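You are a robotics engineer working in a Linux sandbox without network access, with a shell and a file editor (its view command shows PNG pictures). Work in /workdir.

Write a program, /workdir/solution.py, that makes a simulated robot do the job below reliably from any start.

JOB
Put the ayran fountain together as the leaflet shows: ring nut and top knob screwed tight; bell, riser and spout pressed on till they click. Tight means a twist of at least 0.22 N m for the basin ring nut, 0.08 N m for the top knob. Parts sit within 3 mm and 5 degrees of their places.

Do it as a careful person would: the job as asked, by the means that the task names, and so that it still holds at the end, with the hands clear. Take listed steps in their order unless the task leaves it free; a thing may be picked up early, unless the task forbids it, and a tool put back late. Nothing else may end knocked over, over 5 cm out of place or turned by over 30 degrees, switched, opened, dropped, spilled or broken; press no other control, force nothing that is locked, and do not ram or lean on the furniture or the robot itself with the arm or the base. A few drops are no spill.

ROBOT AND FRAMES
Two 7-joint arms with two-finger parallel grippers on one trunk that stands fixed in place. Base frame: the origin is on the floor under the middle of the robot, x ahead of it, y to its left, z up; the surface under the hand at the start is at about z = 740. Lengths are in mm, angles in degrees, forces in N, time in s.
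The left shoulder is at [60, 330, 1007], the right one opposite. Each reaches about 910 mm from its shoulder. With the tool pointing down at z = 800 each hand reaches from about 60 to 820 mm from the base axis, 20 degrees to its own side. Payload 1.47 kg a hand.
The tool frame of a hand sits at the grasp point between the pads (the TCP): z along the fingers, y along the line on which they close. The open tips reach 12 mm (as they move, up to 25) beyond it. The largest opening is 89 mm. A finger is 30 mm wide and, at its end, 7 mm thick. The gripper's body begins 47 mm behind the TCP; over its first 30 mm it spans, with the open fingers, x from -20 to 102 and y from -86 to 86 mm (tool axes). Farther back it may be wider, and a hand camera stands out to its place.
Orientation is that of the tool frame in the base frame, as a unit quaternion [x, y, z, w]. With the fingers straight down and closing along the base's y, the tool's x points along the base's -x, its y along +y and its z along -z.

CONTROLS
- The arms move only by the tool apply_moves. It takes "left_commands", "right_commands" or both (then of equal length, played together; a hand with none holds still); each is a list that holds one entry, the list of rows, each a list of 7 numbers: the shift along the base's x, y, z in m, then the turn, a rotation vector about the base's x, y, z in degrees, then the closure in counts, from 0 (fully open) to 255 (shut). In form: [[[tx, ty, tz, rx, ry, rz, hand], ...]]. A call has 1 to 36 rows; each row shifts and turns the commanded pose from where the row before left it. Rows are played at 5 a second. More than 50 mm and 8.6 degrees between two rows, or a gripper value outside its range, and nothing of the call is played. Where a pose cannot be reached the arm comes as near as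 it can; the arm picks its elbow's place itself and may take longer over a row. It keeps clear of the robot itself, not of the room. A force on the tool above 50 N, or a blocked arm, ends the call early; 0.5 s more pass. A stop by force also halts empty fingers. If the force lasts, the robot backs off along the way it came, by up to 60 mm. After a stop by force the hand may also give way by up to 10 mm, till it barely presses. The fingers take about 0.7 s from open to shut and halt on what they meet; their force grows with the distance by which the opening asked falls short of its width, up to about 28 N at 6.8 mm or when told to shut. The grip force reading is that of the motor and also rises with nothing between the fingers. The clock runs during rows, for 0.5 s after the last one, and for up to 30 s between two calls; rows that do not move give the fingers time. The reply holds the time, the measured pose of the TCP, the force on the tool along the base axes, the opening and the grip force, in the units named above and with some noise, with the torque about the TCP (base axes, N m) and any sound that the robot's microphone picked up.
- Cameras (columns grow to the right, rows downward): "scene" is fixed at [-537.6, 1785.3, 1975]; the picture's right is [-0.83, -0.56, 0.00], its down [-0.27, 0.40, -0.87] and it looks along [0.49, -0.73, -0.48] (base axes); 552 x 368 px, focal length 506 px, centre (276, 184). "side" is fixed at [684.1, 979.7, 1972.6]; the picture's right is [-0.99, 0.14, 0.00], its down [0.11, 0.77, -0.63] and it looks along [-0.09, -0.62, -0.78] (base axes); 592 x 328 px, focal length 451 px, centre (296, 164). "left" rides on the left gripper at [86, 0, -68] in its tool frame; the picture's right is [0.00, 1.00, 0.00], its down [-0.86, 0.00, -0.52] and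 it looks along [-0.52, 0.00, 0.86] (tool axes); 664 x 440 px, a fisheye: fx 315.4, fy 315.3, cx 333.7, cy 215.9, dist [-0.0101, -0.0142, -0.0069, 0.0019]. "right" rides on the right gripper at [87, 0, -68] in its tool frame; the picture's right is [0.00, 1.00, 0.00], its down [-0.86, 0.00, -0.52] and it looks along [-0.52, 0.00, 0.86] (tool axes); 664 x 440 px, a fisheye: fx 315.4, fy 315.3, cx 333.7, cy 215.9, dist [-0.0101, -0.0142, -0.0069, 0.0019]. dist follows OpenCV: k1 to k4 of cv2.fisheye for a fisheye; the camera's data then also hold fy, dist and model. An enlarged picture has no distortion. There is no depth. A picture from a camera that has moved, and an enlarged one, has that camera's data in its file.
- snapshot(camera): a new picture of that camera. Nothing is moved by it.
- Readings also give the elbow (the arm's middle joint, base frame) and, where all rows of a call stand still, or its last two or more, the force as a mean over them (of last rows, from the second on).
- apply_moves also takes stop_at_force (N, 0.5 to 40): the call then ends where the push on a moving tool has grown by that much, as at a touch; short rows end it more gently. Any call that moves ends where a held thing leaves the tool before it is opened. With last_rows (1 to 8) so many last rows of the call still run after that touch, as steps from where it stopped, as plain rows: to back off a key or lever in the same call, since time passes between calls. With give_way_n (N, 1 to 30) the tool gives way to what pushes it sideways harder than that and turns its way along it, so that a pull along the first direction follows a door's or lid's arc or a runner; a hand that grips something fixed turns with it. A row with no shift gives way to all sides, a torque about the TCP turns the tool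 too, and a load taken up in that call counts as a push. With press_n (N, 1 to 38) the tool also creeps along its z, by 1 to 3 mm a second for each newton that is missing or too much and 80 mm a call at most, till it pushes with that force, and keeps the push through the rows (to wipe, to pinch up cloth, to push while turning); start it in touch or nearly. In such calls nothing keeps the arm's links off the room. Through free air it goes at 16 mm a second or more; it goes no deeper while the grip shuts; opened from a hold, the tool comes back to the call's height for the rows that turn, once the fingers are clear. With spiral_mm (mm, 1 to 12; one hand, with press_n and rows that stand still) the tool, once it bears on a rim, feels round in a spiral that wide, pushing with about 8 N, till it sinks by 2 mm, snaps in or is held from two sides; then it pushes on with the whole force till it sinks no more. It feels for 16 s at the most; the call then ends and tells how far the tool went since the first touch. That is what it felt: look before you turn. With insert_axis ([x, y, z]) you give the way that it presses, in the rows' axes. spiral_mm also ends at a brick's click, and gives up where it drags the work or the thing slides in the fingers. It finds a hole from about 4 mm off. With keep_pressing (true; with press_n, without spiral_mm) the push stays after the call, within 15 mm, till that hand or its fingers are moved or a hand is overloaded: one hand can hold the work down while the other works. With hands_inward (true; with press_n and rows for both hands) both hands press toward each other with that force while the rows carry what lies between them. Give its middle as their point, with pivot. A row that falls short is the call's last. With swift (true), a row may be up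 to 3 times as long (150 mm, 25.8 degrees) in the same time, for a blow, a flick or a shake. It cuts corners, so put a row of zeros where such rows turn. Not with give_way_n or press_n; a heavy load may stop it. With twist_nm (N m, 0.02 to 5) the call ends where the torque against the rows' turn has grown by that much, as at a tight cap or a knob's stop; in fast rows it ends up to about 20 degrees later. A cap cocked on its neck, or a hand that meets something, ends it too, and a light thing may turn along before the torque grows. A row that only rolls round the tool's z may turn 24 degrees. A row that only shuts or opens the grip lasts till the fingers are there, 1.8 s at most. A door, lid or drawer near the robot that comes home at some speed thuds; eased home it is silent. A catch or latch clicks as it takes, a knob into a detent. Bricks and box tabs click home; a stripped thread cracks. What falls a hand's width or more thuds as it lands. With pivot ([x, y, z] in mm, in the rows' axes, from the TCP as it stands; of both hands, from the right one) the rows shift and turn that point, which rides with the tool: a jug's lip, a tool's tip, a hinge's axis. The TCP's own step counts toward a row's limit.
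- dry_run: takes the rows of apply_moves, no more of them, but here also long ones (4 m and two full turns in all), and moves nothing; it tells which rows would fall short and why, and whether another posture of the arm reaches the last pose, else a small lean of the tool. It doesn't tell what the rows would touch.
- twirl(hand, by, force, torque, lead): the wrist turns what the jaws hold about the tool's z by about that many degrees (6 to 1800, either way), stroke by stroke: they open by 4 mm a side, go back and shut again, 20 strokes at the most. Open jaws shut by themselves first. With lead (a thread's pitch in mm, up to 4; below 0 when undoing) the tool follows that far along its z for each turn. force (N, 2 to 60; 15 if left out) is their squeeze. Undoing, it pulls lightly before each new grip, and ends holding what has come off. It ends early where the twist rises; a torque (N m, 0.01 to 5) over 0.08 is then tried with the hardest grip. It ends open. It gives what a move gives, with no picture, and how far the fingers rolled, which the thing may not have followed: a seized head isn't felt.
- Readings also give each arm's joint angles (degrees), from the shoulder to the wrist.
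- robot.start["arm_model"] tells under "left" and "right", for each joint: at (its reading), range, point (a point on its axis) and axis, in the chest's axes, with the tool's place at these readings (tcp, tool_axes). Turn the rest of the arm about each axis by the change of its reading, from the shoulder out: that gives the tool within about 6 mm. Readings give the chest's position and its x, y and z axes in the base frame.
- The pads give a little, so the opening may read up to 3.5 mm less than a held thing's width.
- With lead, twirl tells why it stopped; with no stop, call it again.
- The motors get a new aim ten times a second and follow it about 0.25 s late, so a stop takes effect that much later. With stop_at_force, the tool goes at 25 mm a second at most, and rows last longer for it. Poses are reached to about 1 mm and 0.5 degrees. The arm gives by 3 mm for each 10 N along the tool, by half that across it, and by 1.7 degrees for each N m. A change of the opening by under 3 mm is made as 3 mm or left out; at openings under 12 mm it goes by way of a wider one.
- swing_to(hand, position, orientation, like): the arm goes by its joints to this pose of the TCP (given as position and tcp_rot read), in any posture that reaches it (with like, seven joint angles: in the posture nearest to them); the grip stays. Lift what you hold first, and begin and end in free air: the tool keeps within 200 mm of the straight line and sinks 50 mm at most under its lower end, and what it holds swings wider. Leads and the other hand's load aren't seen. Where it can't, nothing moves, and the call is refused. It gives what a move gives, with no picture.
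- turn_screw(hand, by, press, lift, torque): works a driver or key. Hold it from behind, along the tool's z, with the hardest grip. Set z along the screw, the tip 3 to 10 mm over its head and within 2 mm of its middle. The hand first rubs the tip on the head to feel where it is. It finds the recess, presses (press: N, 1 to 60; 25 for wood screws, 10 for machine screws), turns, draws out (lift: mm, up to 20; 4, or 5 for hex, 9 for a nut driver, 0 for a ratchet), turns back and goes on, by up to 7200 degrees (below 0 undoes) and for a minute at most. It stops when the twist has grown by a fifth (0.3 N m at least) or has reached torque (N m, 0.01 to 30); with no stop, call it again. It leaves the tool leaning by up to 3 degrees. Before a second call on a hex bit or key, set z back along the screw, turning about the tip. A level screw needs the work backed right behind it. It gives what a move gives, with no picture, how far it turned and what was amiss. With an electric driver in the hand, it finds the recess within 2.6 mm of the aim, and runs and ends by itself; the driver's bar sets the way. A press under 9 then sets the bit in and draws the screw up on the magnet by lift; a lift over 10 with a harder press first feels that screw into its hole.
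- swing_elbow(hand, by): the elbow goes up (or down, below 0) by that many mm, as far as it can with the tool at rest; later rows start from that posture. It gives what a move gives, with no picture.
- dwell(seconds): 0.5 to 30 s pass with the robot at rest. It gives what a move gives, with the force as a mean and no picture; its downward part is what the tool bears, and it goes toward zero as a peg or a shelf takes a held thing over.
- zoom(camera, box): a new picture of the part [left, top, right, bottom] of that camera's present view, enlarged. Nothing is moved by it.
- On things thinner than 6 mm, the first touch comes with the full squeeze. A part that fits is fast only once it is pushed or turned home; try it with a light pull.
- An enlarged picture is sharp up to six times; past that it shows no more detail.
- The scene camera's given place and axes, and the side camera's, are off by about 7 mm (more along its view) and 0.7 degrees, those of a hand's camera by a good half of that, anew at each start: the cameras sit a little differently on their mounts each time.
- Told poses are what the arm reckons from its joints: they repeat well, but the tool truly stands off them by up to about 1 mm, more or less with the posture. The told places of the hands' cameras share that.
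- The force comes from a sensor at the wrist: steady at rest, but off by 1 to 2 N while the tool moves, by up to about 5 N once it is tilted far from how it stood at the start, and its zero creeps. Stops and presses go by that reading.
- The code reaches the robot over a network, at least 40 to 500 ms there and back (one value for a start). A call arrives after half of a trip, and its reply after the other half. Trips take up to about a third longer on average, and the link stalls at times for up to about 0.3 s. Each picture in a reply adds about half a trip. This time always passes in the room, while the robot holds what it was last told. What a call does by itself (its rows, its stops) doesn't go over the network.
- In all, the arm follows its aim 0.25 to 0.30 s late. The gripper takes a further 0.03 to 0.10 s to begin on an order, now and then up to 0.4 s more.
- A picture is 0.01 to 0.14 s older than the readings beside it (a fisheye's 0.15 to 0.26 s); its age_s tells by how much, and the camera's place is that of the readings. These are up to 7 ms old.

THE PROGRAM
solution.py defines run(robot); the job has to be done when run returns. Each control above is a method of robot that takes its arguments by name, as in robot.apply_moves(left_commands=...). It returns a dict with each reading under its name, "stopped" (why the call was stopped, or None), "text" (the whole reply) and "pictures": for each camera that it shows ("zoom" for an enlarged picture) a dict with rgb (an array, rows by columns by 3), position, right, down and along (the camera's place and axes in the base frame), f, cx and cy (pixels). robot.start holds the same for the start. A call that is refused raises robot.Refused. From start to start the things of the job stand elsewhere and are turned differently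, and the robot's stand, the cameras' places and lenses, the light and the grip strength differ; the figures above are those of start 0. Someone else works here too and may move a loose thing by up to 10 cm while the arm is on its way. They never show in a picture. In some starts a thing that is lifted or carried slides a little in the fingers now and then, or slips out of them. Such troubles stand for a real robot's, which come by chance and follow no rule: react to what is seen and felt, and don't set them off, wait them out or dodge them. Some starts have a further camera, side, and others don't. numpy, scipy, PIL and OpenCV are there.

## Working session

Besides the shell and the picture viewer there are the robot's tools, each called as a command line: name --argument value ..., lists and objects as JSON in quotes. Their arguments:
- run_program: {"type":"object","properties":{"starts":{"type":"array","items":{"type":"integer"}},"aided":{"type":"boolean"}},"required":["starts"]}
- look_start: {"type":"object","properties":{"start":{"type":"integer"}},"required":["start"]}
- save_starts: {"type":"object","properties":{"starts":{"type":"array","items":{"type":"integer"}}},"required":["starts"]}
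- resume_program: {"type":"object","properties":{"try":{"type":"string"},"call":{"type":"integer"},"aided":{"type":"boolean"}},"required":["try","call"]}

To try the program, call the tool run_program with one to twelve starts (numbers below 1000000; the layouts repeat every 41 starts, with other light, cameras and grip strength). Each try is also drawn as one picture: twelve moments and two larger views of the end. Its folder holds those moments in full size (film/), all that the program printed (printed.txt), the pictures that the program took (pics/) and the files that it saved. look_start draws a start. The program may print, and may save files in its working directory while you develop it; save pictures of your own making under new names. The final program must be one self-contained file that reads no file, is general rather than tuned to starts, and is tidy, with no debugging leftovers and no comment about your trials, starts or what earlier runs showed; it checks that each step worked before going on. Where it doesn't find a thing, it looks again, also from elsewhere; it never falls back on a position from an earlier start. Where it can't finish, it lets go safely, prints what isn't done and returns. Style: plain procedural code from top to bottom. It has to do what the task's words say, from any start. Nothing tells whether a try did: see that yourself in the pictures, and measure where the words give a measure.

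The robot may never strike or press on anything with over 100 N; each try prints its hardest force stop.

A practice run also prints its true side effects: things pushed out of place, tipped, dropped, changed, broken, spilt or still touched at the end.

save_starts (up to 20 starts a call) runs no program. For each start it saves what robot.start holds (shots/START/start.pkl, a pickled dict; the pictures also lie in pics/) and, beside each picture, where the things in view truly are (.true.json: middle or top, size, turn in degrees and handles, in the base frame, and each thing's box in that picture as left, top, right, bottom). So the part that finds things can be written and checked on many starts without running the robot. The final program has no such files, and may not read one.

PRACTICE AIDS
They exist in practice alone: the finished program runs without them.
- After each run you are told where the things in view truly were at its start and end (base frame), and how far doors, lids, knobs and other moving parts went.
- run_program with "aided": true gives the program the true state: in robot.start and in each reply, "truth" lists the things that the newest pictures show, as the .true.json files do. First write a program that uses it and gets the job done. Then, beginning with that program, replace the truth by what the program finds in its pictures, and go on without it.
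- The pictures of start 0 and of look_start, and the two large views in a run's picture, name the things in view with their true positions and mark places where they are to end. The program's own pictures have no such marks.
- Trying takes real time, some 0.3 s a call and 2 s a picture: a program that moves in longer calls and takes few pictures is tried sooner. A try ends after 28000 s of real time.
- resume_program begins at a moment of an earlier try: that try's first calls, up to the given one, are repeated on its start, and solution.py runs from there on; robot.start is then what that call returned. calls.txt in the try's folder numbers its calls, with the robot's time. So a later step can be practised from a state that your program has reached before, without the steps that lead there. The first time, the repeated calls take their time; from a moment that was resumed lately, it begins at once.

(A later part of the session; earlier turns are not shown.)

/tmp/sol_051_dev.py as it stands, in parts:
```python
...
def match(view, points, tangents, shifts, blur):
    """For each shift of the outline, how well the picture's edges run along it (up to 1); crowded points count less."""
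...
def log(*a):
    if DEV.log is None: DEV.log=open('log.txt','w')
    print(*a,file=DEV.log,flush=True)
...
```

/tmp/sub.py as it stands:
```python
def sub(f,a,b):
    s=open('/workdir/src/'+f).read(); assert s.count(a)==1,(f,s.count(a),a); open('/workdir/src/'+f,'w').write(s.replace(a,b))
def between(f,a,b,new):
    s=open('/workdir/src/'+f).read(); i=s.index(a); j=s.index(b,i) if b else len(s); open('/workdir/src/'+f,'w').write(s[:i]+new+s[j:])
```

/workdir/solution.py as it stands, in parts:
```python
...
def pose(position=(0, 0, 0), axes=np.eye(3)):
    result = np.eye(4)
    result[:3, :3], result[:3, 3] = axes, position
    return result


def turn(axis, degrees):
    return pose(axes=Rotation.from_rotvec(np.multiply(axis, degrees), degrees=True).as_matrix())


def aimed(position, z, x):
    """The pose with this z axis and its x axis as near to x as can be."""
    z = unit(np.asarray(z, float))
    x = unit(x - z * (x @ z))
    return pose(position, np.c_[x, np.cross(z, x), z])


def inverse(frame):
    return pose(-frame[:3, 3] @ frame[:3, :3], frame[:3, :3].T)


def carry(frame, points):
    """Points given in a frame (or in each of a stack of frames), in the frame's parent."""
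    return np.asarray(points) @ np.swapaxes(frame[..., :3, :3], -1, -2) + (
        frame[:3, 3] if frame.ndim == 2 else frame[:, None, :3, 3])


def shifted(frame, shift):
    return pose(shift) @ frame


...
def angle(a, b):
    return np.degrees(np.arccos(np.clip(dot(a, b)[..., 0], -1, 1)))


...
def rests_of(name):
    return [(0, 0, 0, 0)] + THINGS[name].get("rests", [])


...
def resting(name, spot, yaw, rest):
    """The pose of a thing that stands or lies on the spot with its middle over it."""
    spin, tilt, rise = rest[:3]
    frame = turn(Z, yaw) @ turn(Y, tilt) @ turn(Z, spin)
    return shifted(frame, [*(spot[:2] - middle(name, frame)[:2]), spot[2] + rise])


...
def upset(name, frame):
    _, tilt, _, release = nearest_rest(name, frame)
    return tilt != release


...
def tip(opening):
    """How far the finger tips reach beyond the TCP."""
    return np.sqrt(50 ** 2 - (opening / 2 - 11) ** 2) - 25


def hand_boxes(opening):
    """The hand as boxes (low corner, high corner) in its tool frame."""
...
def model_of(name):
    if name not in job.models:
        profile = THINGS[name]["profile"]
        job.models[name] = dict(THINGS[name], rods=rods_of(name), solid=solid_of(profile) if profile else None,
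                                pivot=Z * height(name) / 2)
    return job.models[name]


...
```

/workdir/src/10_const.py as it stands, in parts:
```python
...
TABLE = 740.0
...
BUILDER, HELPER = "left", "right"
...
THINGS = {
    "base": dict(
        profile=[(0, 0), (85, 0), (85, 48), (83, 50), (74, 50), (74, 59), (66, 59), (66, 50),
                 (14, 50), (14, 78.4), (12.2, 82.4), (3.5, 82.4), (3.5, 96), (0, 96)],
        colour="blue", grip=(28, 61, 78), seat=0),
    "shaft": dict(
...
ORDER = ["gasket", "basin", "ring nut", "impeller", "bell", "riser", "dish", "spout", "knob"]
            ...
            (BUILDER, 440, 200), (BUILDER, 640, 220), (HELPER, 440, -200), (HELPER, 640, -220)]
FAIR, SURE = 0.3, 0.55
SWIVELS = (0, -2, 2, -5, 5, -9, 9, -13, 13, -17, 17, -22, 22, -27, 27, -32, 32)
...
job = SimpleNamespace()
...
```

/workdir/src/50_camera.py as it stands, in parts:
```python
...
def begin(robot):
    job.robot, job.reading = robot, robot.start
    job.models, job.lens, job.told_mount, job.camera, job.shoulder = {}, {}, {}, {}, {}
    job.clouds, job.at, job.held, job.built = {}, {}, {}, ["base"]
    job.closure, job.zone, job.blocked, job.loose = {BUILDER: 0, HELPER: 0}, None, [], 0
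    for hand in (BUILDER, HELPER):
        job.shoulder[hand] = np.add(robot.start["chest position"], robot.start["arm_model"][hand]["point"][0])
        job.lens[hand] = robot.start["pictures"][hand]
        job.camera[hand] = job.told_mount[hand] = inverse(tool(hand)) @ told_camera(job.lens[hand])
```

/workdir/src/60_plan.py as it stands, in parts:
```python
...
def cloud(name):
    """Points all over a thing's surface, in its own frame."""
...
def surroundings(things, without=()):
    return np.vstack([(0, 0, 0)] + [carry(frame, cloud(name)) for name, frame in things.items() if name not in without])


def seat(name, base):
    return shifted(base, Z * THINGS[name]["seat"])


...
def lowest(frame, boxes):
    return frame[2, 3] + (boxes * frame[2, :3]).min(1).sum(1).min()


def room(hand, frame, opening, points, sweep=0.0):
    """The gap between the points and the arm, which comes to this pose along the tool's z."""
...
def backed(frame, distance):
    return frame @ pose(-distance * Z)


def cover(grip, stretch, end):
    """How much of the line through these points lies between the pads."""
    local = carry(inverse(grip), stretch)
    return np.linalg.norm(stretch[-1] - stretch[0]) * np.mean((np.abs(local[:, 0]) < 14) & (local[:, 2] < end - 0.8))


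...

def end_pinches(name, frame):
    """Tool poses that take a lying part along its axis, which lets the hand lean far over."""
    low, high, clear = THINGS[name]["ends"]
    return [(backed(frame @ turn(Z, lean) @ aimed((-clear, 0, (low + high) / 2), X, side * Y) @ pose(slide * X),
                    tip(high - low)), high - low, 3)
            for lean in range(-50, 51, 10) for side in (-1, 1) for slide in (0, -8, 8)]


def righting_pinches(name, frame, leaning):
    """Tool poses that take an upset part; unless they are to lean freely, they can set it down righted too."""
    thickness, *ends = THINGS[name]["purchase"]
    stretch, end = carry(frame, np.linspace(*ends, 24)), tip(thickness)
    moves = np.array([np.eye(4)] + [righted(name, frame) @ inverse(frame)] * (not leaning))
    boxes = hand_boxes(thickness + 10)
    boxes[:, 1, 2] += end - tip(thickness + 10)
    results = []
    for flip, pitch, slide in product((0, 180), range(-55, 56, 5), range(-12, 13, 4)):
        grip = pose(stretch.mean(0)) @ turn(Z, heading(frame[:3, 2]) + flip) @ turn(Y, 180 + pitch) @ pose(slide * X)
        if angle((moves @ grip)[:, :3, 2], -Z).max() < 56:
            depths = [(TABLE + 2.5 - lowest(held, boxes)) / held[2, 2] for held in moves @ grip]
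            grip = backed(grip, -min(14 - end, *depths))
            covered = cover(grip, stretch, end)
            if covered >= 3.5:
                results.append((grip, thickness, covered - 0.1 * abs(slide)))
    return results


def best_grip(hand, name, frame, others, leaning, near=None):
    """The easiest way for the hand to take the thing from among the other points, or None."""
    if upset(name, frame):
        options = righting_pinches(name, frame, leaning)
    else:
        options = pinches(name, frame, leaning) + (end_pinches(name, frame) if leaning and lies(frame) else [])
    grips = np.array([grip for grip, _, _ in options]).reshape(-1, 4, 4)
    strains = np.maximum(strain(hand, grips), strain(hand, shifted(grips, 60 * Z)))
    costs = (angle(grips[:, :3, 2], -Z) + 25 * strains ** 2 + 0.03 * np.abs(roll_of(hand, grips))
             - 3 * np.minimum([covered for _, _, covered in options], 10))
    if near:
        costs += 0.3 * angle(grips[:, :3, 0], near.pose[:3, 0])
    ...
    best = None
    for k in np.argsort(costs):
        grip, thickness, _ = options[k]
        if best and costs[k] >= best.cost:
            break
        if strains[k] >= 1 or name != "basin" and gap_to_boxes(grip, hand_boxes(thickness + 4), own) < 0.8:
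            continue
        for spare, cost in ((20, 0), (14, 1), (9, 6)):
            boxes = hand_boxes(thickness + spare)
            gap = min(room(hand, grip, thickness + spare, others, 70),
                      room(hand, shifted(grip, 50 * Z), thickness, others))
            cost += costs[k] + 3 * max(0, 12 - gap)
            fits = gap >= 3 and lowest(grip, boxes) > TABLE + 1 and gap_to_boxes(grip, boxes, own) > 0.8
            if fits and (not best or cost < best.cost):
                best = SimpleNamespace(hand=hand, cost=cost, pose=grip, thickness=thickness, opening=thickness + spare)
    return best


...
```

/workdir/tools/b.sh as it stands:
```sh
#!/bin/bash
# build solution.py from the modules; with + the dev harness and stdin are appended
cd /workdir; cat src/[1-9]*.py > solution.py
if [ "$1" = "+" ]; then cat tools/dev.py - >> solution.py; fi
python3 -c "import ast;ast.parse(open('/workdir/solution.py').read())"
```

```bash
cd /workdir; cat src/40_vision.py; grep -E "CMP bell|FIT look_closely \['bell'\]" runs/051_start86/log.txt | cut -c1-150; sed -n 322,514p runs/051_start86/log.txt | grep "'bell'" | awk '{print $1,$5,$7,$8,$9,$10}' | sort -k2 -r | head -12
```

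```text
# ----------------------------------------------------------- outline fitting
def solid_of(profile):
    """The half section as a bitmap of 8 cells a millimetre, a little shrunk."""
    corners = np.round(np.array(profile, float) * 8).astype(np.int32)
    radius, top = corners.max(0) + 3
    bitmap = cv2.fillPoly(np.zeros((top + 1, radius), np.uint8), [corners + (0, 1)], 1)
    return cv2.erode(bitmap, np.ones((3, 3), np.uint8))[1:]


def model_of(name):
    if name not in job.models:
        profile = THINGS[name]["profile"]
        job.models[name] = dict(THINGS[name], rods=rods_of(name), solid=solid_of(profile) if profile else None,
                                pivot=Z * height(name) / 2)
    return job.models[name]


def behind_solid(solid, points, eye):
    """Which points a body of revolution hides from the eye, all in the body's frame."""
    top, radius = np.array(solid.shape) / 8
    bound, rays = np.hypot(top / 2, radius), unit(eye - points)
    nearest = dot(Z * top / 2 - points, rays)
    result = np.linalg.norm(points + rays * nearest - Z * top / 2, axis=1) < bound
    along = np.maximum(nearest[result] - bound, 0) + np.cumsum(np.linspace(0.35, max(0.35, bound / 35), 140))
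    samples = points[result, None] + rays[result, None] * along[..., None]
    row = np.round(samples[..., 2] * 8).astype(int)
    column = np.round(np.hypot(samples[..., 0], samples[..., 1]) * 8).astype(int)
    result[result] = solid[np.clip(row, -1, solid.shape[0] - 1), np.minimum(column, solid.shape[1] - 1)].any(1)
    return result


def behind_box(low, high, points, eye):
    """Which points a box hides from the eye, all in the box's frame."""
    span = eye - points + 1e-9
    ends = np.stack([(low - points) / span, (high - points) / span])
    enter, leave = ends.min(0).max(1), ends.max(0).min(1)
    return (enter < leave) & (leave > 0) & (enter < 1)


def hidden(view, points):
    """Which points (base frame) the hands and what else stands in the view hide."""
    result = np.zeros(len(points), bool)
    for tool, boxes in view["hands"]:
        local, eye = carry(inverse(tool), points), carry(inverse(tool), view["eye"])
        for low, high in boxes:
            result |= behind_box(low, high, local, eye)
    for name, frame in view["screens"]:
        back = inverse(frame)
        result |= behind_solid(model_of(name)["solid"], carry(back, points), carry(back, view["eye"]))
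    return result


def outline(view, model, frame):
    """Points on the model's visible edges, and the edges' directions there (base frame)."""
    eye = carry(inverse(frame), view["eye"])
    points, tangents = [], []

    def add_line(a, b):
        count = int(np.clip(np.linalg.norm(b - a) / 1.5, 4, 24))
        points.append(a + np.linspace(0.1, 0.9, count)[:, None] * (b - a))
        tangents.append(np.tile(unit(b - a), (count, 1)))

    corners = np.array(model["profile"], float).reshape(-1, 2)
    sides = unit(np.roll(corners, -1, 0) - corners)
    for (r, z), (r1, z1), before, after in zip(corners, np.roll(corners, -1, 0), np.roll(sides, 1, 0), sides):
        if r == 0:
            continue
        count, depth = model.get("lobes", (0, 0)) if r > 0.9 * corners[:, 0].max() and z < 16 else (0, 0)
        a = np.linspace(0, 2 * np.pi, int(np.clip(3 * r + 4 * count, 12, max(70, 2 * r))), endpoint=False)[:, None]
        out, along = np.cos(a) * X + np.sin(a) * Y, np.cos(a) * Y - np.sin(a) * X
        ring = (r + depth * (1 + np.cos(count * a))) * out + z * Z
        facing = [dot(eye - ring, rise * out - spread * Z)[:, 0] > 0 for spread, rise in (before, after)]
        shows = (count > 0 or angle(before, after) > 42) | (facing[0] != facing[1])
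        points.append(ring[shows])
        tangents.append(unit(r * along - depth * count * np.sin(count * a) * out)[shows])
        if r1 > 0 and z1 - z > 2:
            grazing = (r + (r1 - r) / (z1 - z) * (eye[2] - z)) / np.hypot(eye[0], eye[1])
            for side in (-1, 1) if abs(grazing) < 1 else ():
                b = np.arctan2(eye[1], eye[0]) + side * np.arccos(grazing)
                out = np.array([np.cos(b), np.sin(b), 0])
                crest = 1.7 * depth * (r == r1)
                add_line((r + crest) * out + z * Z, (r1 + crest) * out + z1 * Z)
    for a, b, radius in model["rods"]:
        for side in (-1, 1) if radius else (0,):
            aside = side * radius * unit(np.cross(b - a, eye - a))
            add_line(a + aside, b + aside)
    points, tangents = np.vstack(points), np.vstack(tangents)
    if model["solid"] is not None:
        seen = ~behind_solid(model["solid"], points, eye)
        points, tangents = points[seen], tangents[seen]
    for corner in model.get("fins", []):
        seen = ~behind_box(np.array([-corner[0], -corner[1], 0.2]), np.array(corner), points, eye)
        points, tangents = points[seen], tangents[seen]
    points, tangents = carry(frame, points * model.get("squash", 1)), tangents @ frame[:3, :3].T
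    seen = ~hidden(view, points)
    return points[seen], tangents[seen]


def project(view, points):
    local = (points - view["eye"]) @ view["axes"]
    return view["centre"] + view["f"] * local[..., :2] / np.maximum(local[..., 2:], 1e-3)


def normals(view, points, tangents):
    along = unit(project(view, points + 0.1 * tangents) - project(view, points) + 1e-9)
    return np.c_[-along[:, 1], along[:, 0]]


def in_picture(view, pixels):
    return ((pixels > 4) & (pixels < np.array(view["rgb"].shape[1::-1]) - 5)).all(-1)


def edge_field(view, blur):
    """Per pixel, how clearly an edge runs there (0 to 1) times the phasor of twice its direction."""
    blur = round(max(1.0, blur), 1)
    if blur not in view["fields"]:
        image = cv2.GaussianBlur(view["rgb"].astype(np.float32), (0, 0), blur)
        gx, gy = (cv2.Sobel(image, cv2.CV_32F, *order, scale=blur / 8) for order in ((1, 0), (0, 1)))
        field = (gx * gx - gy * gy).sum(2) + 2j * (gx * gy).sum(2)
        field /= np.abs(field) + 4 + 3 * np.median(np.abs(field))
        field[[0, -1]] = field[:, [0, -1]] = 0
        view["fields"][blur] = field.astype(np.complex64)
    return view["fields"][blur]


def match(view, points, tangents, shifts, blur):
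    """For each shift of the outline, how well the picture's edges run along it (up to 1); crowded points count less."""
    field = edge_field(view, blur)
    normal = normals(view, points, tangents)
    flat = project(view, points) / scale_at(view, points.mean(0))
    weight = 1 / np.exp(-((flat[:, None] - flat) ** 2).sum(2) / 5).sum(1)
    phasor = (weight / weight.sum() * (normal[:, 0] - 1j * normal[:, 1]) ** 2).astype(np.complex64)
    local = ((points - view["eye"]) @ view["axes"]).astype(np.float32)
    local = local + (shifts @ view["axes"]).astype(np.float32)[:, None]
    scale = view["f"] / np.maximum(local[..., 2], 1)
    column, row = (np.clip(local[..., k] * scale + view["centre"][k] + 0.5, 0, field.shape[1 - k] - 1).astype(int)
                   for k in (0, 1))
    return (field[row, column] @ phasor).real


def grid(first, second, reach, cell):
    """Shifts along two directions, out to the reach."""
    ticks = np.arange(-round(reach / cell), round(reach / cell) + 1) * cell
    a, b = (v.ravel() for v in np.meshgrid(ticks, ticks))
    return (np.outer(a, first) + np.outer(b, second))[np.hypot(a, b) <= reach + cell / 2]


def scale_at(view, point):
    """Pixels a millimetre."""
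    return view["f"] / max((point - view["eye"]) @ view["axes"][:, 2], 1)


def search(view, model, guesses, shifts, cell):
    """Each guess at its best shift, as (score, pose), the best first."""
    blur = 0.6 * cell * scale_at(view, carry(guesses[0], model["pivot"]))
    results = []
    for guess in guesses:
        points, tangents = outline(view, model, guess)
        if len(points) > 20:
            some = slice(None, None, len(points) // 130 + 1)
            scores = match(view, points[some], tangents[some], shifts, blur)
            results.append((scores.max(), shifted(guess, shifts[scores.argmax()])))
    return sorted(results, key=lambda result: -result[0])


def nearest_edges(view, pixels, normal, reach):
    """How far along each normal the most telling edge lies, in pixels, and how strong it is."""
    steps = np.arange(-reach - 1, reach + 1.01, 0.5)
    line = (pixels[:, None] + normal[:, None] * steps[:, None]).astype(np.float32)
    colours = cv2.remap(view["smooth"], line[..., 0], line[..., 1], cv2.INTER_LINEAR,
                        borderMode=cv2.BORDER_REPLICATE)
    slope, steps = np.linalg.norm(colours[:, 4:] - colours[:, :-4], axis=2) / 2, steps[3:-3]
    before, here, after = slope[:, :-2], slope[:, 1:-1], slope[:, 2:]
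    peaks = here * (here >= before) * (here >= after)
    k = np.arange(len(pixels)), (peaks / (peaks + 10) * np.exp(-0.5 * (steps / (0.6 * reach)) ** 2)).argmax(1)
    fine = 0.5 * (before[k] - after[k]) / np.minimum(before[k] - 2 * here[k] + after[k], -1e-6)
    return steps[k[1]] + 0.5 * np.clip(fine, -0.5, 0.5), peaks[k]


def refine(view, model, frame, axes, spread, slack):
    """Pull the model onto the picture's edges; returns (score, pose).

    spread is how far the pose may well be off along (mm) and about (degrees) the three
    axes, and slack how far from the model (mm) an edge is looked for at first.
    """
    spread = np.r_[spread[:3], np.radians(spread[3:])] + 1e-6
    scale = scale_at(view, carry(frame, model["pivot"]))
    moved = np.zeros(6)
    for reach in np.geomspace(max(3.0, slack * scale), 3.0, 7):
        points, tangents = outline(view, model, frame)
        seen = in_picture(view, project(view, points))
        if seen.sum() < 20:
            return 0.0, frame
        points, tangents, pivot = points[seen], tangents[seen], carry(frame, model["pivot"])
        pixels, normal = project(view, points), normals(view, points, tangents)
        offset, strength = nearest_edges(view, pixels, normal, reach)
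        weight = 0.5 * strength / (strength + 5) / (1 + (offset / (0.4 * reach)) ** 2) ** 2
        motions = [*axes.T, *(np.cross(axis, points - pivot) for axis in axes.T)]
        slopes = np.hstack([dot(project(view, points + 1e-3 * m) - pixels, normal) * 1e3 for m in motions])
        step = np.linalg.solve(slopes.T @ (slopes * weight[:, None]) + np.diag(spread ** -2),
                               slopes.T @ (weight * offset) - moved / spread ** 2)
        moved += step
        frame = pose(pivot + axes @ step[:3]) @ turn(axes @ step[3:], np.degrees(1)) @ pose(-pivot) @ frame
    points, tangents = outline(view, model, frame)
    seen = in_picture(view, project(view, points))
    if seen.sum() < 20:
        return 0.0, frame
    score = match(view, points[seen], tangents[seen], np.zeros((1, 3)), 0.15 * scale)[0]
    return score * min(1.0, 2 * seen.mean()), frame


def locate(view, model, guesses, axes, reach, spread, cell=1.0):
    """Search round the guesses in the plane of the first two axes, then refine; returns (score, pose)."""
    first, second = axes.T[:2]
    spins = [turn(Z, degrees) for degrees in model.get("spins", [0])]
    fits = []
    for _, rough in search(view, model, guesses, grid(first, second, reach, cell), cell)[:3]:
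        nearby = grid(first, second, 4 * cell, cell / 2)
        for _, fine in search(view, model, [rough @ spin for spin in spins], nearby, cell / 2)[:1]:
            score, fit = refine(view, model, fine, axes, spread, cell)
            fits.append((score, aimed(fit[:3, 3], fit[:3, 2], rough[:3, 0]) if "lobes" in model else fit))
    return best_of(fits)


def best_of(fits):
    return max(fits, key=lambda fit: fit[0], default=(0.0, None))
CMP bell [ 436. -224.  740.] yaw -0.0 None
170 FIT look_closely ['bell'] 0.72 at [ 435.1 -225.8  740.5] moved [-0.8 -1.4  1. ] [-0. -0.  0.]
CMP bell [ 479. -749.  767.] yaw 179.8 None
224 FIT look_closely ['bell'] 0.12 at [ 490.1 -736.8  766.5] moved [11.2 11.8 -0. ] [ 0. -0. 10.]
227 FIT look_closely ['bell'] 0.03 at [ 453.2 -723.9  766.6] moved [-3.6  1.2  0.1] [-0.  0. 15.]
CMP bell [ 479. -748.  767.] yaw 177.7 None
273 FIT look_closely ['bell'] 0.12 at [ 474.3 -765.8  766.9] moved [ -4.6 -17.9   0.3] [ -0.   -0.  -15.3]
277 FIT look_closely ['bell'] 0.12 at [ 447.5 -772.   766.8] moved [-7.1  7.2  0.2] [-0.  -0.   9.3]
281 FIT look_closely ['bell'] 0.07 at [ 469.5 -765.2  766.7] moved [-0.8 -8.4  0.1] [ 0.  -0.   9.8]
285 FIT look_closely ['bell'] 0.11 at [ 444.6 -807.7  766.6] moved [ -2.1 -10.9   0. ] [-0.  -0.   9.4]
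CMP bell [ 428. -721.  767.] yaw -19.7 None
337 FIT look_closely ['bell'] 0.12 at [ 440.7 -724.   766.6] moved [12.6 -3.1  0.1] [-0.  -0.  -0.3]
CMP bell [ 478. -743.  767.] yaw -1.0 None
384 FIT look_closely ['bell'] 0.10 at [ 483.9 -734.9  766.3] moved [ 5.6  8.1 -0.2] [-0.   0.   4.8]
388 FIT look_closely ['bell'] 0.14 at [ 446.8 -772.   766.2] moved [-7.4  4.5 -0.3] [0.  0.  9.6]
391 FIT look_closely ['bell'] 0.15 at [ 437.1 -745.4  766.3] moved [12.8 12.7 -0.2] [ 0.  -0.  -4.3]
CMP bell [ 555. -716.  767.] yaw -7.6 None
437 FIT look_closely ['bell'] 0.10 at [ 547.2 -734.8  766.5] moved [ -7.4 -18.3  -0. ] [  0.   0. -10.]
CMP bell [ 429. -718.  767.] yaw -20.6 None
483 FIT look_closely ['bell'] 0.10 at [ 439.5 -728.8  766.6] moved [ 10.2 -10.5   0. ] [  0.    0.  -10.7]
CMP bell [ 554. -715.  767.] yaw -7.1 None
530 FIT look_closely ['bell'] 0.09 at [ 551.2 -730.   766.4] moved [ -2.8 -14.6  -0.1] [-0.  -0.  -5.8]
216 0.32 [ 478.9 -748.6 766.5]
216 0.30 [ 480.2 -744.4 766.5]
216 0.29 [ 434. -747.7 766.5]
220 0.29 [ 430.8 -715.2 766.5]
207 0.27 [408.6 607.5 766.5] moved
211 0.25 [768.2 629.6 789.3] moved
207 0.25 [419.8 610.8 766.5] moved
220 0.25 [ 398.6 -725.9 789.3]
204 0.24 [504.7 701.2 789.3] moved
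216 0.24 [ 433.5 -747.4 766.5]
211 0.23 [812.2 586.5 789.3] moved
211 0.21 [750.7 606.7 766.5] moved
```

```bash
cd /workdir; cat > /tmp/slips.py <<'EOF'
import re,glob,numpy as np
for f in sorted(glob.glob('runs/0[2-5]*/log.txt')):
    L=open(f).read().split('\n')
    for i,l in enumerate(L):
        m=re.match(r'!! \w+ Trouble the (.*) slipped',l)
        if not m: continue
        j=i
        while j>0 and not L[j].startswith('>> pick'): j-=1
        seq=[]
        for k in range(j,i):
            mm=re.match(r'\d+ t(\d+) (\w+) (\w) (\{.*?\})? ?(\d*) \[([^]]*)\].* w ([\d.]+) g ([\d.]+).*\|(.*)',L[k])
            if mm: seq.append((mm[3],np.array(eval(mm[6])),float(mm[8]),mm[5],mm[9],int(mm[1])))
        g=[s for s in seq if s[2]>5]
        if not g: continue
        last=seq[-1]
        hand=last[0]; g=[s for s in g if s[0]==hand] or g
        print(f.split('/')[1],m[1],hand,'grip',g[0][1].round(0),'lost',last[1].round(0),'dxy %.0f dz %.0f'%(np.linalg.norm((last[1]-g[0][1])[:2]),(last[1]-g[0][1])[2]),'dt',last[5]-g[0][5],re.sub(r'head pan[^/]*/','',last[4])[:28],'of',last[3])
EOF
python3 /tmp/slips.py; grep -h "^CMP" -B400 runs/051_start9[267]/log.txt >/dev/null; python3 - <<'EOF'
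import re,glob,collections,numpy as np
S=collections.defaultdict(list)
for f in glob.glob('/workdir/runs/051*/log.txt')+glob.glob('/workdir/runs/041*/log.txt'):
    for l in open(f):
        m=re.match(r"\d+ FIT (look_closely|check_seat|look_at_host|hand_over) \['(.*)'\] ([\d.]+)",l)
        if m: S[m[1],m[2]].append(float(m[3]))
for k in sorted(S): print(k,len(S[k]),np.sort(S[k])[:7])
EOF
```

```text
037_start65 dish r grip [ 737. -241.  776.] lost [ 737. -241.  820.] dxy 1 dz 45 dt 3  stopped in row 6 (right han of 6
041_start57 dish l grip [400. -88. 776.] lost [400. -88. 821.] dxy 0 dz 45 dt 4  stopped in row 6 (left hand of 6
041_start57 dish l grip [402. -88. 776.] lost [427. -61. 880.] dxy 37 dz 105 dt 5  stopped in row 6 (left hand of 18
041_start78 dish r grip [ 719. -280.  774.] lost [ 688. -232.  900.] dxy 57 dz 126 dt 6  heard: thud / stopped in ro of 35
041_start78 knob l grip [683. 116. 773.] lost [684. 115. 817.] dxy 1 dz 44 dt 3  stopped in row 5 (left hand of 6
041_start78 spout r grip [ 413. -189.  768.] lost [ 412. -177.  862.] dxy 12 dz 94 dt 5  heard: thud / stopped in ro of 25
041_start84 ring nut l grip [403. 439. 767.] lost [486. 296. 940.] dxy 165 dz 173 dt 7   heard: thud / stopped in r of 27
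041_start84 knob l grip [456.  21. 768.] lost [462.  24. 904.] dxy 7 dz 137 dt 5   heard: thud / stopped in r of 16
041_start85 ring nut l grip [768.  60. 770.] lost [412. -93. 837.] dxy 387 dz 66 dt 19   of 7
041_start85 impeller l grip [403. 238. 775.] lost [ 403.  238. 1070.] dxy 0 dz 295 dt 6  heard: thud / stopped in ro of 12
048_start8 gasket l grip [531.  -2. 765.] lost [531.  -2. 791.] dxy 0 dz 26 dt 2  stopped in row 3 (left hand of 6
051_start104 riser l grip [716.  82. 770.] lost [373. 122. 810.] dxy 345 dz 40 dt 13  stopped in row 8 (left hand of 8
051_start104 riser l grip [402.  48. 924.] lost [ 575.  270. 1051.] dxy 282 dz 127 dt 15  heard: thud / stopped in ro of 13
051_start86 bell l grip [ 435. -226.  812.] lost [522. -93. 990.] dxy 159 dz 178 dt 7   heard: thud / stopped in r of 24
051_start93 riser r grip [ 586. -262.  768.] lost [ 578. -253.  862.] dxy 13 dz 94 dt 6  heard: thud / stopped in ro of 28
051_start93 knob l grip [412. -99. 767.] lost [412. -99. 812.] dxy 0 dz 45 dt 3  stopped in row 6 (left hand of 6
051_start93 knob l grip [411. -99. 767.] lost [416. -79. 913.] dxy 20 dz 146 dt 6  heard: thud / stopped in ro of 17
('check_seat', 'basin') 24 [0.79 0.81 0.81 0.83 0.83 0.83 0.85]
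('check_seat', 'bell') 22 [0.79 0.8  0.8  0.81 0.82 0.83 0.83]
('check_seat', 'dish') 22 [0.76 0.76 0.77 0.77 0.79 0.79 0.79]
('check_seat', 'gasket') 24 [0.93 0.94 0.94 0.94 0.94 0.95 0.95]
('check_seat', 'impeller') 23 [0.44 0.56 0.67 0.69 0.78 0.78 0.82]
('check_seat', 'knob') 22 [0.58 0.59 0.59 0.66 0.66 0.7  0.7 ]
('check_seat', 'ring nut') 24 [0.69 0.78 0.78 0.78 0.78 0.78 0.79]
('check_seat', 'riser') 22 [0.82 0.82 0.83 0.85 0.85 0.85 0.85]
('check_seat', 'spout') 21 [0.6  0.6  0.63 0.76 0.77 0.81 0.81]
('hand_over', 'knob') 21 [0.79 0.79 0.8  0.82 0.82 0.83 0.83]
('hand_over', 'riser') 23 [0.82 0.83 0.83 0.83 0.85 0.85 0.85]
('hand_over', 'spout') 21 [0.55 0.57 0.62 0.84 0.85 0.86 0.86]
('look_at_host', 'base') 95 [0.65 0.66 0.68 0.7  0.71 0.72 0.72]
('look_at_host', 'bell') 22 [0.79 0.8  0.8  0.8  0.81 0.82 0.82]
('look_at_host', 'impeller') 22 [0.44 0.55 0.68 0.69 0.7  0.71 0.74]
('look_at_host', 'riser') 43 [0.57 0.57 0.58 0.59 0.61 0.62 0.62]
('look_at_host', 'spout') 20 [0.57 0.58 0.61 0.78 0.78 0.79 0.81]
('look_closely', 'base') 24 [0.2  0.58 0.72 0.74 0.78 0.8  0.81]
('look_closely', 'basin') 24 [0.72 0.77 0.77 0.78 0.81 0.82 0.83]
('look_closely', 'bell') 44 [0.03 0.03 0.07 0.09 0.1  0.1  0.1 ]
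('look_closely', 'dish') 49 [0.02 0.67 0.73 0.74 0.76 0.78 0.8 ]
('look_closely', 'gasket') 26 [0.91 0.92 0.93 0.93 0.94 0.94 0.94]
('look_closely', 'impeller') 28 [0.74 0.75 0.75 0.76 0.77 0.77 0.77]
('look_closely', 'knob') 67 [0.03 0.29 0.31 0.31 0.32 0.33 0.34]
('look_closely', 'ring nut') 30 [0.67 0.68 0.72 0.72 0.74 0.74 0.75]
('look_closely', 'riser') 39 [0.56 0.6  0.6  0.62 0.63 0.65 0.66]
('look_closely', 'spout') 32 [0.21 0.21 0.23 0.23 0.24 0.24 0.24]
```

```bash
cd /workdir; python3 -c "import scipy;print(scipy.__version__)"; cat /tmp/bv.py; cat tools/mont.py; for d in runs/051_start97 runs/051_start103; do grep "FIT check_seat" $d/log.txt | awk '{print $1}' | tail -7 | while read n; do ls $d/o_$(printf %03d $n)_*.jpg | tail -1; done; done > /tmp/l.txt; python3 tools/mont.py /tmp/m.png 7 230 $(cat /tmp/l.txt)
```

```text
1.16.1
import pickle,sys,cv2,numpy as np
sys.path.insert(0,'/workdir')
import solution as S
from solution import *
job.models={};job.clouds={}
def load(p):
    d=pickle.load(open(p,'rb')); v=d['view']; v['rgb']=cv2.imdecode(d['png'],1); v['fields']={}
    v['smooth']=cv2.GaussianBlur(v['rgb'].astype(np.float32),(0,0),1.2); return d,v
def draw(view,model,frame,path):
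    im=view['rgb'].copy(); p,_=outline(view,model,frame)
    for u,v in project(view,p):
        if abs(u)<3000 and abs(v)<3000: cv2.circle(im,(int(u*16),int(v*16)),20,(0,255,255),-1,cv2.LINE_AA,4)
    cv2.imwrite(path,im[...,::-1])
import sys
from PIL import Image, ImageDraw
import os
out=sys.argv[1]; cols=int(sys.argv[2]); size=int(sys.argv[3]); fs=sys.argv[4:]
ims=[Image.open(f).convert('RGB') for f in fs]
hh=max(int(im.height*size/im.width) for im in ims); hh=min(hh,size)
rows=(len(ims)+cols-1)//cols
W=Image.new('RGB',(cols*size,rows*hh))
for i,(im,f) in enumerate(zip(ims,fs)):
    s=min(size/im.width,hh/im.height); im=im.resize((int(im.width*s),int(im.height*s)),Image.LANCZOS)
    ImageDraw.Draw(im).text((3,3),os.path.basename(f)[:-4],fill=(255,0,255))
    W.paste(im,((i%cols)*size,(i//cols)*hh))
W.save(out)
```

View /tmp/m.png

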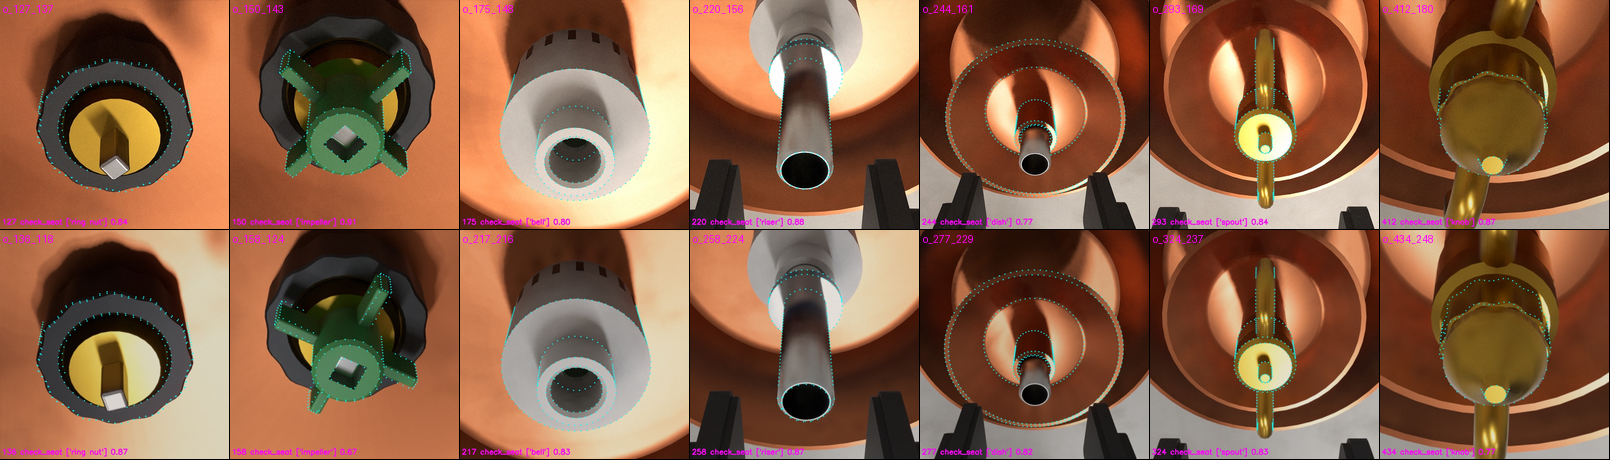

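```bash
cd /workdir; cat > /tmp/e.py <<'EOF'
exec(open('/tmp/sub.py').read())
sub('10_const.py','''FAIR, SURE = 0.3, 0.55''','''# The things into which a part may fall, and the heights of their floors.
BOWLS = {"base": 50, "basin": 3.5, "dish": 2.5}
FAIR, SURE = 0.3, 0.55''')
sub('50_camera.py','job.closure, job.zone, job.blocked, job.loose = {BUILDER: 0, HELPER: 0}, None, [], 0','job.closure, job.zone, job.blocked, job.strays, job.loose = {BUILDER: 0, HELPER: 0}, None, [], set(), 0')
between('60_plan.py','def end_pinches(','def righting_pinches(','''def end_pinches(name, frame):
    """Tool poses that take a lying part along its axis, which lets the hand lean far over."""
    low, high, clear = THINGS[name]["ends"]
    grips = [frame @ turn(Z, lean) @ aimed((-clear, 0, (low + high) / 2), X, side * Y) @ pose(slide * X)
             for lean in range(0, 360, 10) for side in (-1, 1) for slide in (0, -8, 8)]
    return [(backed(grip, tip(high - low)), high - low, 3) for grip in grips if angle(grip[:3, 2], -Z) < 56]


def stray_pinches(name, frame):
    """Tool poses that take a part however it has fallen, the finger tips staying above its lowest point."""
    thing = THINGS[name]
    holds = [thing["grip"]] + [(thickness, a[2], b[2]) for thickness, a, b in filter(None, [thing.get("purchase")])]
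    turns = [frame @ turn(Z, yaw) @ turn(Y, pitch) for yaw, pitch in product(range(0, 360, 15), range(0, 360, 10))]
    results = end_pinches(name, frame) if "ends" in thing else []
    for thickness, low, high in holds:
        stretch, end = carry(frame, np.outer(np.linspace(low, high, 25), Z)), tip(thickness)
        for turned, centre, slide, depth in product([turned for turned in turns if turned[2, 2] < -0.7],
                                                    stretch[2::10], (0, -10, 10), (4, 9)):
            grip = pose(centre, turned[:3, :3]) @ pose((slide, 0, depth - end))
            results.append((grip, thickness, cover(grip, stretch, end) - 0.1 * abs(slide)))
    foot = carry(frame, cloud(name))[:, 2].min()
    return [(grip, thickness, covered) for grip, thickness, covered in results
            if covered >= 3 and lowest(grip, hand_boxes(thickness)) > foot + 1.5]


''')
sub('60_plan.py','''    if upset(name, frame):
        options = righting_pinches(name, frame, leaning)''','''    if name in job.strays:
        options = stray_pinches(name, frame)
    elif upset(name, frame):
        options = righting_pinches(name, frame, leaning)''')
EOF
python3 /tmp/e.py; tools/b.sh; cat > tools/simstray.py <<'EOF'
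# offline: parts dropped (no dynamics) into the mounted basin / dish; is there a grip?
import sys,time; sys.path.insert(0,'/workdir')
from solution import *
job.models={};job.clouds={};job.strays=set();job.blocked=[]
job.shoulder={'left':np.array([60,330,1007.]),'right':np.array([60,-330,1007.])}
rng=np.random.default_rng(int(sys.argv[1]))
for name in sys.argv[3:]:
    ok=0;n=0;t0=time.time();out=[]
    while n<int(sys.argv[2]):
        base=pose((rng.uniform(480,650),rng.uniform(20,130),TABLE))
        job.at={k:seat(k,base) for k in ['base']+ORDER[:ORDER.index(name)]}
        bowl='base' if name=='gasket' else 'basin'
        indish=name in('spout','knob') and rng.random()<.4
        if indish: bowl='dish'
        a=rng.uniform(0,2*np.pi); r=rng.uniform(22,38) if indish else rng.uniform(40,66)
        rest=rests_of(name)[rng.integers(len(rests_of(name)))]
        if name=='riser': rest=rests_of(name)[1]
        spot=job.at[bowl][:3,3]+(r*np.cos(a),r*np.sin(a),BOWLS[bowl])
        F=resting(name,spot,rng.uniform(0,360),rest)
        oth=surroundings(job.at); P=carry(F,cloud(name))
        def inside(P):
            for k,f in job.at.items():
                l=carry(inverse(f),P); s=model_of(k)['solid']; row=np.round(l[:,2]*8).astype(int); col=np.round(np.hypot(l[:,0],l[:,1])*8).astype(int)
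                if s[np.clip(row,-1,s.shape[0]-1),np.minimum(col,s.shape[1]-1)].any(): return True
        up=0.6
        while inside(P+up*Z) and up<26: up+=1
        if up>(25 if indish else 8): continue
        F=shifted(F,up*Z); n+=1; job.strays={name}
        g=best_grip('left',name,F,oth,True) or best_grip('right',name,F,oth,True)
        ok+=bool(g)
        rad=angle(F[:3,2]*(1,1,0)+1e-9,np.array([np.cos(a),np.sin(a),0]))
        out.append('%s r%.0f t%.0f a%.0f:%s'%(bowl[0],r,rest[1],rad,'%s lean%.0f w%.0f+%.0f c%.0f'%(g.hand[0],angle(g.pose[:3,2],-Z),g.thickness,g.opening-g.thickness,g.cost) if g else 'NONE'))
    print(name,ok,'/',n,'%.0fs each'%((time.time()-t0)/n),' | '.join(out),flush=True)
EOF
(timeout 550 python3 tools/simstray.py 0 6 gasket "ring nut" impeller bell > /tmp/a.txt 2>&1 &) ; timeout 550 python3 tools/simstray.py 0 6 riser knob spout > /tmp/b.txt 2>&1; cat /tmp/a.txt /tmp/b.txt
```

```text
gasket 6 / 6 1s each b r40 t0 a90:l lean20 w52+14 c38 | b r40 t0 a90:l lean20 w52+9 c44 | b r40 t0 a90:l lean20 w52+9 c42 | b r40 t0 a90:l lean20 w52+14 c47 | b r40 t0 a90:l lean20 w52+14 c37 | b r40 t0 a90:l lean20 w52+14 c38
ring nut 6 / 6 6s each b r56 t0 a90:l lean0 w43+20 c-15 | b r49 t90 a112:l lean15 w42+9 c18 | b r65 t90 a142:l lean18 w43+14 c37 | b r58 t90 a46:l lean15 w43+14 c14 | b r43 t0 a90:l lean0 w43+20 c-17 | b r48 t0 a90:l lean0 w43+20 c-14
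impeller 6 / 6 2s each b r51 t123 a61:l lean7 w29+9 c26 | b r50 t123 a139:l lean3 w29+14 c-1 | b r53 t180 a90:l lean1 w29+9 c5 | b r49 t180 a90:l lean1 w29+14 c2 | b r48 t180 a90:l lean20 w29+14 c27 | b r46 t90 a124:l lean0 w29+9 c11
bell 6 / 6 5s each b r45 t130 a74:l lean16 w53+9 c15 | b r46 t90 a129:l lean0 w53+9 c-1 | b r44 t130 a60:l lean0 w53+20 c-7 | b r46 t90 a66:l lean30 w26+14 c29 | b r51 t130 a42:l lean0 w53+20 c-25 | b r42 t130 a115:l lean23 w53+20 c-6
riser 6 / 6 2s each b r41 t96 a107:l lean12 w4+14 c18 | b r65 t96 a93:l lean7 w4+14 c3 | b r47 t96 a117:l lean7 w4+14 c10 | b r55 t96 a96:l lean6 w4+14 c-0 | b r51 t96 a121:l lean12 w4+14 c11 | b r55 t96 a106:l lean7 w4+14 c9
knob 1 / 6 35s each b r61 t125 a79:NONE | b r50 t90 a155:NONE | d r36 t90 a140:l lean10 w23+20 c7 | b r45 t0 a90:NONE | b r62 t125 a145:NONE | b r50 t125 a130:NONE
spout 2 / 6 35s each b r42 t135 a133:NONE | b r65 t0 a90:NONE | b r60 t135 a45:NONE | d r30 t90 a135:l lean0 w28+20 c-27 | b r48 t135 a125:NONE | d r36 t90 a142:l lean0 w28+20 c-25
```

```bash
cd /workdir; cat > /tmp/e.py <<'EOF'
exec(open('/tmp/sub.py').read())
sub('60_plan.py','''            boxes = hand_boxes(thickness + spare)
            gap = min(room(hand, grip, thickness + spare, others, 70),
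                      room(hand, shifted(grip, 50 * Z), thickness, others))
''','''            boxes = hand_boxes(thickness + spare)
            gap = min(room(hand, grip, thickness + spare, others, 70),
                      room(hand, withdrawn(name, grip), thickness, others))
''')
sub('60_plan.py','''def cover(grip''','''def withdrawn(name, grip):
    """Where the hand goes first with the part; a stray one is drawn out the way that the hand came in."""
    return backed(grip, 100) if name in job.strays else shifted(grip, 50 * Z)


def cover(grip''')
EOF
python3 /tmp/e.py; tools/b.sh; (timeout 550 python3 tools/simstray.py 0 12 knob > /tmp/a.txt 2>&1 &) ; timeout 550 python3 tools/simstray.py 0 12 spout > /tmp/b.txt 2>&1; sleep 20; cat /tmp/a.txt /tmp/b.txt; ls runs/051_start97/film | head -20
```

```text
spout 9 / 12 12s each d r35 t90 a148:l lean0 w28+20 c-23 | d r31 t0 a90:l lean0 w28+20 c16 | b r58 t135 a135:l lean25 w28+14 c20 | d r36 t90 a161:l lean0 w28+20 c-30 | d r35 t90 a146:l lean0 w28+20 c-26 | b r54 t0 a90:l lean40 w28+9 c65 | b r65 t90 a3:NONE | d r30 t135 a70:l lean30 w28+14 c38 | d r29 t135 a82:l lean38 w28+14 c23 | b r50 t90 a155:NONE | d r36 t90 a140:l lean0 w28+20 c-27 | b r45 t0 a90:NONE
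00_0s.png
01_27s.png
02_58s.png
03_102s.png
04_128s.png
05_162s.png
06_206s.png
07_359s.png
08_467s.png
09_640s.png
10_792s.png
11_938s.png
```

```bash
cd /workdir; sleep 100; cat /tmp/a.txt; ls runs/051_start97/pics | head; python3 - <<'EOF'
import json,glob
fs=sorted(glob.glob('/workdir/runs/051_start97/pics/*.json'))
print(len(fs))
EOF
grep -n "FIT hand_over" runs/051_start97/log.txt | cut -c1-60
```

```text
000_left.json
000_left.png
000_right.json
000_right.png
000_scene.json
000_scene.png
000_side.json
000_side.png
001_zoom.json
001_zoom.png
76
359:193 FIT hand_over ['riser'] 0.85 at [399.7 -60.6 832.7] 
446:262 FIT hand_over ['spout'] 0.87 at [460.1  13.8 892.9] 
505:311 FIT hand_over ['knob'] 0.89 at [400.3  19.8 894.9] m
```

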